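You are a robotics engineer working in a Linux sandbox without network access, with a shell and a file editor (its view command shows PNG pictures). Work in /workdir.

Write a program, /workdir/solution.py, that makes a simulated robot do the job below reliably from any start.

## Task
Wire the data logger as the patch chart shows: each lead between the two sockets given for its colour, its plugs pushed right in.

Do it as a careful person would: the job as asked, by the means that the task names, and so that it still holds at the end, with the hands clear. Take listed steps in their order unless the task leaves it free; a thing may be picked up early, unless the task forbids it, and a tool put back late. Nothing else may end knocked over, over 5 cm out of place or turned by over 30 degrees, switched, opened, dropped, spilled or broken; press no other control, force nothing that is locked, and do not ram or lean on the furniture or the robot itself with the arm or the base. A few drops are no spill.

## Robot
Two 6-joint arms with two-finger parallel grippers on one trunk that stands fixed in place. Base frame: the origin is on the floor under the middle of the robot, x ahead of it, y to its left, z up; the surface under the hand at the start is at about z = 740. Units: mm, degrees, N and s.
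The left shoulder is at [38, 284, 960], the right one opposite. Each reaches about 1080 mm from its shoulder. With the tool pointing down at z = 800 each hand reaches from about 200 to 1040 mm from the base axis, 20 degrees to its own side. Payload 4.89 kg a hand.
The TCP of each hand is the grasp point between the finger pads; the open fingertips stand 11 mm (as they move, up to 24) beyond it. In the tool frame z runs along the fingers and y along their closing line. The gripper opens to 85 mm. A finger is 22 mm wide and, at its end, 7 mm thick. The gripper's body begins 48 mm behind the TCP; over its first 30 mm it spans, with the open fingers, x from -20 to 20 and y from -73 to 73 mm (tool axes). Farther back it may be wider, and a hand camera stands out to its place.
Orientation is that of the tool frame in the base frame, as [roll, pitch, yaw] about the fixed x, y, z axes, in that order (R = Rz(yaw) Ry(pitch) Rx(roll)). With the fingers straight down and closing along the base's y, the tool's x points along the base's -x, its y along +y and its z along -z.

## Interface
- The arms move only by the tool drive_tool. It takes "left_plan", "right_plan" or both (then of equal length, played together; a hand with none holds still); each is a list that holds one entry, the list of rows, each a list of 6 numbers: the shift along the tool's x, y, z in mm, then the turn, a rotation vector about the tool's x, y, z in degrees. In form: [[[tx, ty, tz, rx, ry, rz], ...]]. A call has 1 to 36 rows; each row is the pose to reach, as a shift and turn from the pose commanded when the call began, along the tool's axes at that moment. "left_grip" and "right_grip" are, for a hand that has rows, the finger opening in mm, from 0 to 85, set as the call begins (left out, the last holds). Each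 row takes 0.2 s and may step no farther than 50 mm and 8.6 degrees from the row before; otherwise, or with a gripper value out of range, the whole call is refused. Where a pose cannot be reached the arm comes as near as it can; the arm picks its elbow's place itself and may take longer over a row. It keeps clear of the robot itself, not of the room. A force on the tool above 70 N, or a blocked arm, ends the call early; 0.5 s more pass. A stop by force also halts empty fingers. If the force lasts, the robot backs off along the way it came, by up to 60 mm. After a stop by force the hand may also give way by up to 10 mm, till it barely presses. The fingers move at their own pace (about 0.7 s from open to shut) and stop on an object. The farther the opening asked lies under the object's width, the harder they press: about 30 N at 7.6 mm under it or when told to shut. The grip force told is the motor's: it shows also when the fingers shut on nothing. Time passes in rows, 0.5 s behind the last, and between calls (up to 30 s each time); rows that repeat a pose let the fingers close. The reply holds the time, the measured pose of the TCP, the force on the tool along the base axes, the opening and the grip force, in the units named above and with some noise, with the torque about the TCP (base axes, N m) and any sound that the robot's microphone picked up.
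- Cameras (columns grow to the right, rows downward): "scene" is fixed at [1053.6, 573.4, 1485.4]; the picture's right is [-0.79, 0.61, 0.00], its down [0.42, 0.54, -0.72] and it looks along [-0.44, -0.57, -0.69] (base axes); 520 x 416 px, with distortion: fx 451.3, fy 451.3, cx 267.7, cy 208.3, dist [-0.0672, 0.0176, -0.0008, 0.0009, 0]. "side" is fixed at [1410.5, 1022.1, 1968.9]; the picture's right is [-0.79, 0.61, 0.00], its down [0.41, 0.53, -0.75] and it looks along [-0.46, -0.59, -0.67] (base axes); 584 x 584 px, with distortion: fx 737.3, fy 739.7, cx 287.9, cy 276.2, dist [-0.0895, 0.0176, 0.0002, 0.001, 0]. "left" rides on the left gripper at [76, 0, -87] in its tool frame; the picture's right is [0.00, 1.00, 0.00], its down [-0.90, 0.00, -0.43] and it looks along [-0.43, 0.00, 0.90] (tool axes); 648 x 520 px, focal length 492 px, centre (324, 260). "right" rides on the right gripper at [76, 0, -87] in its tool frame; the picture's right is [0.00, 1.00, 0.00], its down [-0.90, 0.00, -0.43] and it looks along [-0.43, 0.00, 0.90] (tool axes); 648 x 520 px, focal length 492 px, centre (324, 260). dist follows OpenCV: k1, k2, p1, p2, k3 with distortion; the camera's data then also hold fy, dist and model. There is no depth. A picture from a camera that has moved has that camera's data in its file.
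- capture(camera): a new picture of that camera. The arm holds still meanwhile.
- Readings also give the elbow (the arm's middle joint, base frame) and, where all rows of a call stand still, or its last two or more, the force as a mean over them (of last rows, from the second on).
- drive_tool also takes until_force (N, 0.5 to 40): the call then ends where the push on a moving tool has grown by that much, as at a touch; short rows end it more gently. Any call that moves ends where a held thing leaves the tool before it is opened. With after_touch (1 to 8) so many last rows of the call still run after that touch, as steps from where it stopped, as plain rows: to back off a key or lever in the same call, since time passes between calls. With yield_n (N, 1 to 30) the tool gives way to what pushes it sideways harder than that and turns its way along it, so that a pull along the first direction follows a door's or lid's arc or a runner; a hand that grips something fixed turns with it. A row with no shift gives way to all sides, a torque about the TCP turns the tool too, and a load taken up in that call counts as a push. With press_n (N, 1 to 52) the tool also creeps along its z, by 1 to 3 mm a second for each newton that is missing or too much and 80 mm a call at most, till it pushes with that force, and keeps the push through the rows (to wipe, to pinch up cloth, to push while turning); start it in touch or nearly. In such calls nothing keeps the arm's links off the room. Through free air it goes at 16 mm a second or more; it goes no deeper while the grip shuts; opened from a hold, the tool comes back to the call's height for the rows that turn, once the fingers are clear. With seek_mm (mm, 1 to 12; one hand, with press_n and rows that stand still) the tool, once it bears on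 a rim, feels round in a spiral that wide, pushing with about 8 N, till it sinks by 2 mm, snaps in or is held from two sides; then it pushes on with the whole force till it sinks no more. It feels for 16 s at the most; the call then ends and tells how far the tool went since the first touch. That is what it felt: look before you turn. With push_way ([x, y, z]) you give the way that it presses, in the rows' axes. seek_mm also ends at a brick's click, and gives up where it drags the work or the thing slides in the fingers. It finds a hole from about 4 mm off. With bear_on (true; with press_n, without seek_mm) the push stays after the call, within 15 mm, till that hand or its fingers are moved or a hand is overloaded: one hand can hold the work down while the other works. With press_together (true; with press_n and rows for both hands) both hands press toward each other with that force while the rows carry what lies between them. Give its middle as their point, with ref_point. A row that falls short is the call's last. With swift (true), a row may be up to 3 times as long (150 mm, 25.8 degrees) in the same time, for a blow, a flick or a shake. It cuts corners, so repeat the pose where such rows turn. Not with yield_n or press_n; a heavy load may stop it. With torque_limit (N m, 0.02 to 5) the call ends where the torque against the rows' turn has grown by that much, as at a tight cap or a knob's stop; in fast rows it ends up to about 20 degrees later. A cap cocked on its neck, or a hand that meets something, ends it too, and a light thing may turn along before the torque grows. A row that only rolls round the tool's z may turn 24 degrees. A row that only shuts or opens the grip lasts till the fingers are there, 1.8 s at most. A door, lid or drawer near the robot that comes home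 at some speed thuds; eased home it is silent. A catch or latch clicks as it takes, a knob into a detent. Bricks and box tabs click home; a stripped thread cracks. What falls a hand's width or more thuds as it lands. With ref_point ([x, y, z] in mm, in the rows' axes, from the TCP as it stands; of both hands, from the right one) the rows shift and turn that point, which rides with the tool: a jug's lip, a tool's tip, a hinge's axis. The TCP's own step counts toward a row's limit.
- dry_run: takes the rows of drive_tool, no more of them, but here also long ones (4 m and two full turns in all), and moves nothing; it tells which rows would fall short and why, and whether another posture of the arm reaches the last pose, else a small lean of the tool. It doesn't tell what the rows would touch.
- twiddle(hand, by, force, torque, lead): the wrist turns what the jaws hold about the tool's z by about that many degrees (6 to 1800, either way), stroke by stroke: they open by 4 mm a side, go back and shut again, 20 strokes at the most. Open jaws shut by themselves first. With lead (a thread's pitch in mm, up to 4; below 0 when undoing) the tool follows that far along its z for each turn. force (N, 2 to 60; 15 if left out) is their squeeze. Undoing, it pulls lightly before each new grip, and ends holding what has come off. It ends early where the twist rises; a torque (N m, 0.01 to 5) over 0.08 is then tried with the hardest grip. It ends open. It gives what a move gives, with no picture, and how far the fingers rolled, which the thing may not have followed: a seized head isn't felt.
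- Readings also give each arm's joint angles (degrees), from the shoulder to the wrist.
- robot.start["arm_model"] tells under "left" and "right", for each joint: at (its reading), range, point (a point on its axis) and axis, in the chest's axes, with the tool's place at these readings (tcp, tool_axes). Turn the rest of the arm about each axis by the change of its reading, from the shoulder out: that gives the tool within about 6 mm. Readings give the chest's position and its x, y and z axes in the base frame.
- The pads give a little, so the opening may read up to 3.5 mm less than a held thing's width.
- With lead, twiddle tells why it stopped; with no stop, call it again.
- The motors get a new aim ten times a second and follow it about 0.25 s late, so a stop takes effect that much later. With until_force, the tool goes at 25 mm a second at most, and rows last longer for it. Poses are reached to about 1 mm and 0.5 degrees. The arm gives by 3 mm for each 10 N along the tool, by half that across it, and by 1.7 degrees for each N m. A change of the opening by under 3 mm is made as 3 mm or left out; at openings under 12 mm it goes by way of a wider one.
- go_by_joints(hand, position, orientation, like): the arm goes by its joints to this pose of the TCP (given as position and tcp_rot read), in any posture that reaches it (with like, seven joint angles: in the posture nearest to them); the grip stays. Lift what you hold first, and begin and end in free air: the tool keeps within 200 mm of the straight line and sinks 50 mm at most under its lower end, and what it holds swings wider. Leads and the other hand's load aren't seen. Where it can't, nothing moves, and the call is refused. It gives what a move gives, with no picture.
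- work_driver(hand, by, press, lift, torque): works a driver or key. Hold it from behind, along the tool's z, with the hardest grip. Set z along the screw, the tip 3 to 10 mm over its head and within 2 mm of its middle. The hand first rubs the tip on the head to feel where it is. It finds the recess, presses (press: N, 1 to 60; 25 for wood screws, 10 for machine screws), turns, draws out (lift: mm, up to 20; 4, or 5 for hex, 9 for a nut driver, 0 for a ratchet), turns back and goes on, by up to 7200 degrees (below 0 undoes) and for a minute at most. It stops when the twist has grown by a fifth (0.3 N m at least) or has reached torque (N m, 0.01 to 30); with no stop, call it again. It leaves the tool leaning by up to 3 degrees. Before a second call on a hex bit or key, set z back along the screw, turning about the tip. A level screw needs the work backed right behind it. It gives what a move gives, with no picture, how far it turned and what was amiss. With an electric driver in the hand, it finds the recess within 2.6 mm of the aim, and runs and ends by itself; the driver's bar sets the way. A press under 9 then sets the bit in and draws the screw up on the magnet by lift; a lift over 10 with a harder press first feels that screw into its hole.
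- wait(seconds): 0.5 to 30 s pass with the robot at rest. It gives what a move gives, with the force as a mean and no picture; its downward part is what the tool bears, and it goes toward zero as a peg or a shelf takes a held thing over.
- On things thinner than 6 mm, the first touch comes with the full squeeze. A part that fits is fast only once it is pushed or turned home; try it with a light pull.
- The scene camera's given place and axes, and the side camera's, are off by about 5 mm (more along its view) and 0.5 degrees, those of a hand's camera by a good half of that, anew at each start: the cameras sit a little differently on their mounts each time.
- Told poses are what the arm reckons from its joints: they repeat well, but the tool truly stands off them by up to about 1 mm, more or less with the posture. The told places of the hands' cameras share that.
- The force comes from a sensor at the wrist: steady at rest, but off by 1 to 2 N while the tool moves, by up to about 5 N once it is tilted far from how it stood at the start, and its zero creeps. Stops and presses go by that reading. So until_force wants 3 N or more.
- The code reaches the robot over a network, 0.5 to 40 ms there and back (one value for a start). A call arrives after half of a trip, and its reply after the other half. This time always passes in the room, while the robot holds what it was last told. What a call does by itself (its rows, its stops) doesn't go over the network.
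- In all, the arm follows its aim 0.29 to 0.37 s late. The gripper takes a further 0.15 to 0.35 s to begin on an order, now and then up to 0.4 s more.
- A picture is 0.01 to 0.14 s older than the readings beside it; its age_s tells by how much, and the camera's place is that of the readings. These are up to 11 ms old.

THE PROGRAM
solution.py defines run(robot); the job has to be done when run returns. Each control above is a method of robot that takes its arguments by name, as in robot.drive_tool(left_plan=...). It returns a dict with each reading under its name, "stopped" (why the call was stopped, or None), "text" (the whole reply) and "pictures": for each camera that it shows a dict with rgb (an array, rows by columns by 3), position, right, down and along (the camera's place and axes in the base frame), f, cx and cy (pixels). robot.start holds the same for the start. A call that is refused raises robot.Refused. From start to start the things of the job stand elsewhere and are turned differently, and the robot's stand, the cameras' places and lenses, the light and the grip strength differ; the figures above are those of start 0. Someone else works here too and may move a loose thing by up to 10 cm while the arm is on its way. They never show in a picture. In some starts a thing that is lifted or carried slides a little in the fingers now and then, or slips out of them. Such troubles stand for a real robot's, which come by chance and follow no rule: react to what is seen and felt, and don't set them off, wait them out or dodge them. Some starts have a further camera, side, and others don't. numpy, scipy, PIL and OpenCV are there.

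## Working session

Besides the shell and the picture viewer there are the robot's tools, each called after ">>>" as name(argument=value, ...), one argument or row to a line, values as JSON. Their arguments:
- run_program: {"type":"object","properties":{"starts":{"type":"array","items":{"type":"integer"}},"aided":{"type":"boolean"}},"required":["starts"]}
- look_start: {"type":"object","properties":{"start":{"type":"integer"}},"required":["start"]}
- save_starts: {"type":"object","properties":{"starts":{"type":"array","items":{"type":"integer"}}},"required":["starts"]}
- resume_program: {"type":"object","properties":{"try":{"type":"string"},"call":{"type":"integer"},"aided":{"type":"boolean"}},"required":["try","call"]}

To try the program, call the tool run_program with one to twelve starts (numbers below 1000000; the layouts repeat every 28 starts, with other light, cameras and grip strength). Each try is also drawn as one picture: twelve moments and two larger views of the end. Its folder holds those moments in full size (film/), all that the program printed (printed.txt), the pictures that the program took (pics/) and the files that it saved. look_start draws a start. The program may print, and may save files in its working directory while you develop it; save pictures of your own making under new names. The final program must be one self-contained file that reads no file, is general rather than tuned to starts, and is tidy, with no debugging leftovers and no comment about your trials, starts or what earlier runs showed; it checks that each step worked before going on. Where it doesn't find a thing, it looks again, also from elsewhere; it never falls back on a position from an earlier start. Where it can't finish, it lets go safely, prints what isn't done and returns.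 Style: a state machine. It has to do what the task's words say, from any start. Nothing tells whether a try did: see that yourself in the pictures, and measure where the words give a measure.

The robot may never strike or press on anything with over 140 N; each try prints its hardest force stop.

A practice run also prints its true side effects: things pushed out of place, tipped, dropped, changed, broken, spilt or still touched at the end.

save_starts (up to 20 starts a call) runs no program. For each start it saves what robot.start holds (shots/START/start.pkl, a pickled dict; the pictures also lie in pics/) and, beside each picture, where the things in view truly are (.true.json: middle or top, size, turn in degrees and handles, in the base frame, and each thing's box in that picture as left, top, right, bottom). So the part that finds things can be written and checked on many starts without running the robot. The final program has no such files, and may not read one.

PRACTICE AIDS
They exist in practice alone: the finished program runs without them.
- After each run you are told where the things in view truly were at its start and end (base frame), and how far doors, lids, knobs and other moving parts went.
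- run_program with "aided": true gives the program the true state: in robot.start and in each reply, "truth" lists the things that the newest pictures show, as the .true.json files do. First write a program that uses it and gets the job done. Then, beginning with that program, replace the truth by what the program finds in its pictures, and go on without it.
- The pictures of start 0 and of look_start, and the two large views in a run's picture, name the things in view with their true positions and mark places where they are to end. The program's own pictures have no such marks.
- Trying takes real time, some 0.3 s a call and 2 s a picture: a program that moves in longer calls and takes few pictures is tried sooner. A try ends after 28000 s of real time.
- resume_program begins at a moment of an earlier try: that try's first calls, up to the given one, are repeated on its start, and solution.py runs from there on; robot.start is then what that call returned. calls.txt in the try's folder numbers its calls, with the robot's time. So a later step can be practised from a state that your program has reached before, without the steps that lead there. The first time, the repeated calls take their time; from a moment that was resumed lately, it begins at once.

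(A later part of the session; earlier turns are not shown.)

View /workdir/view/a.png

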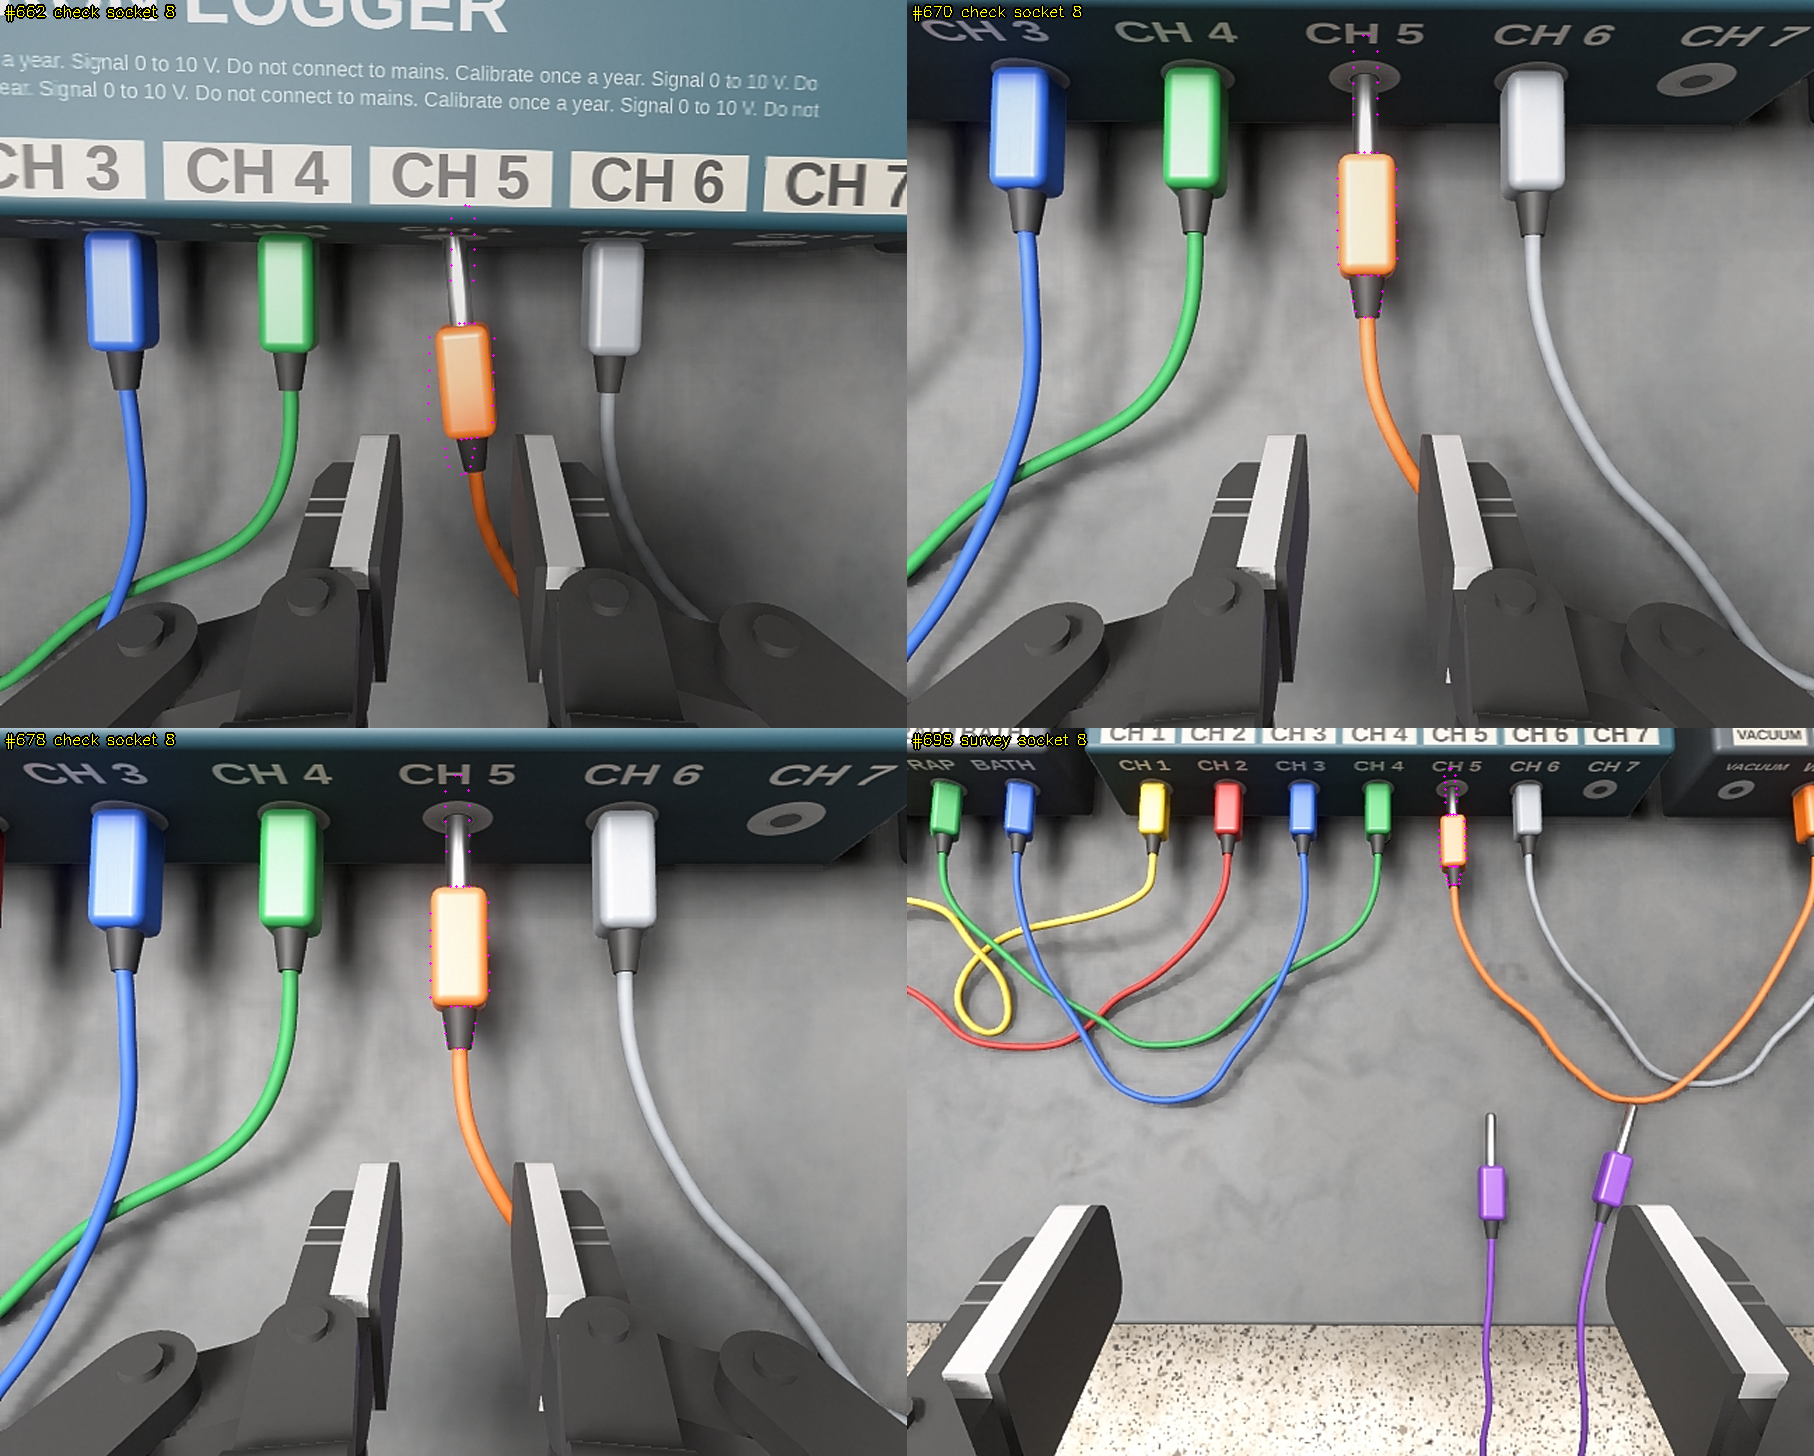

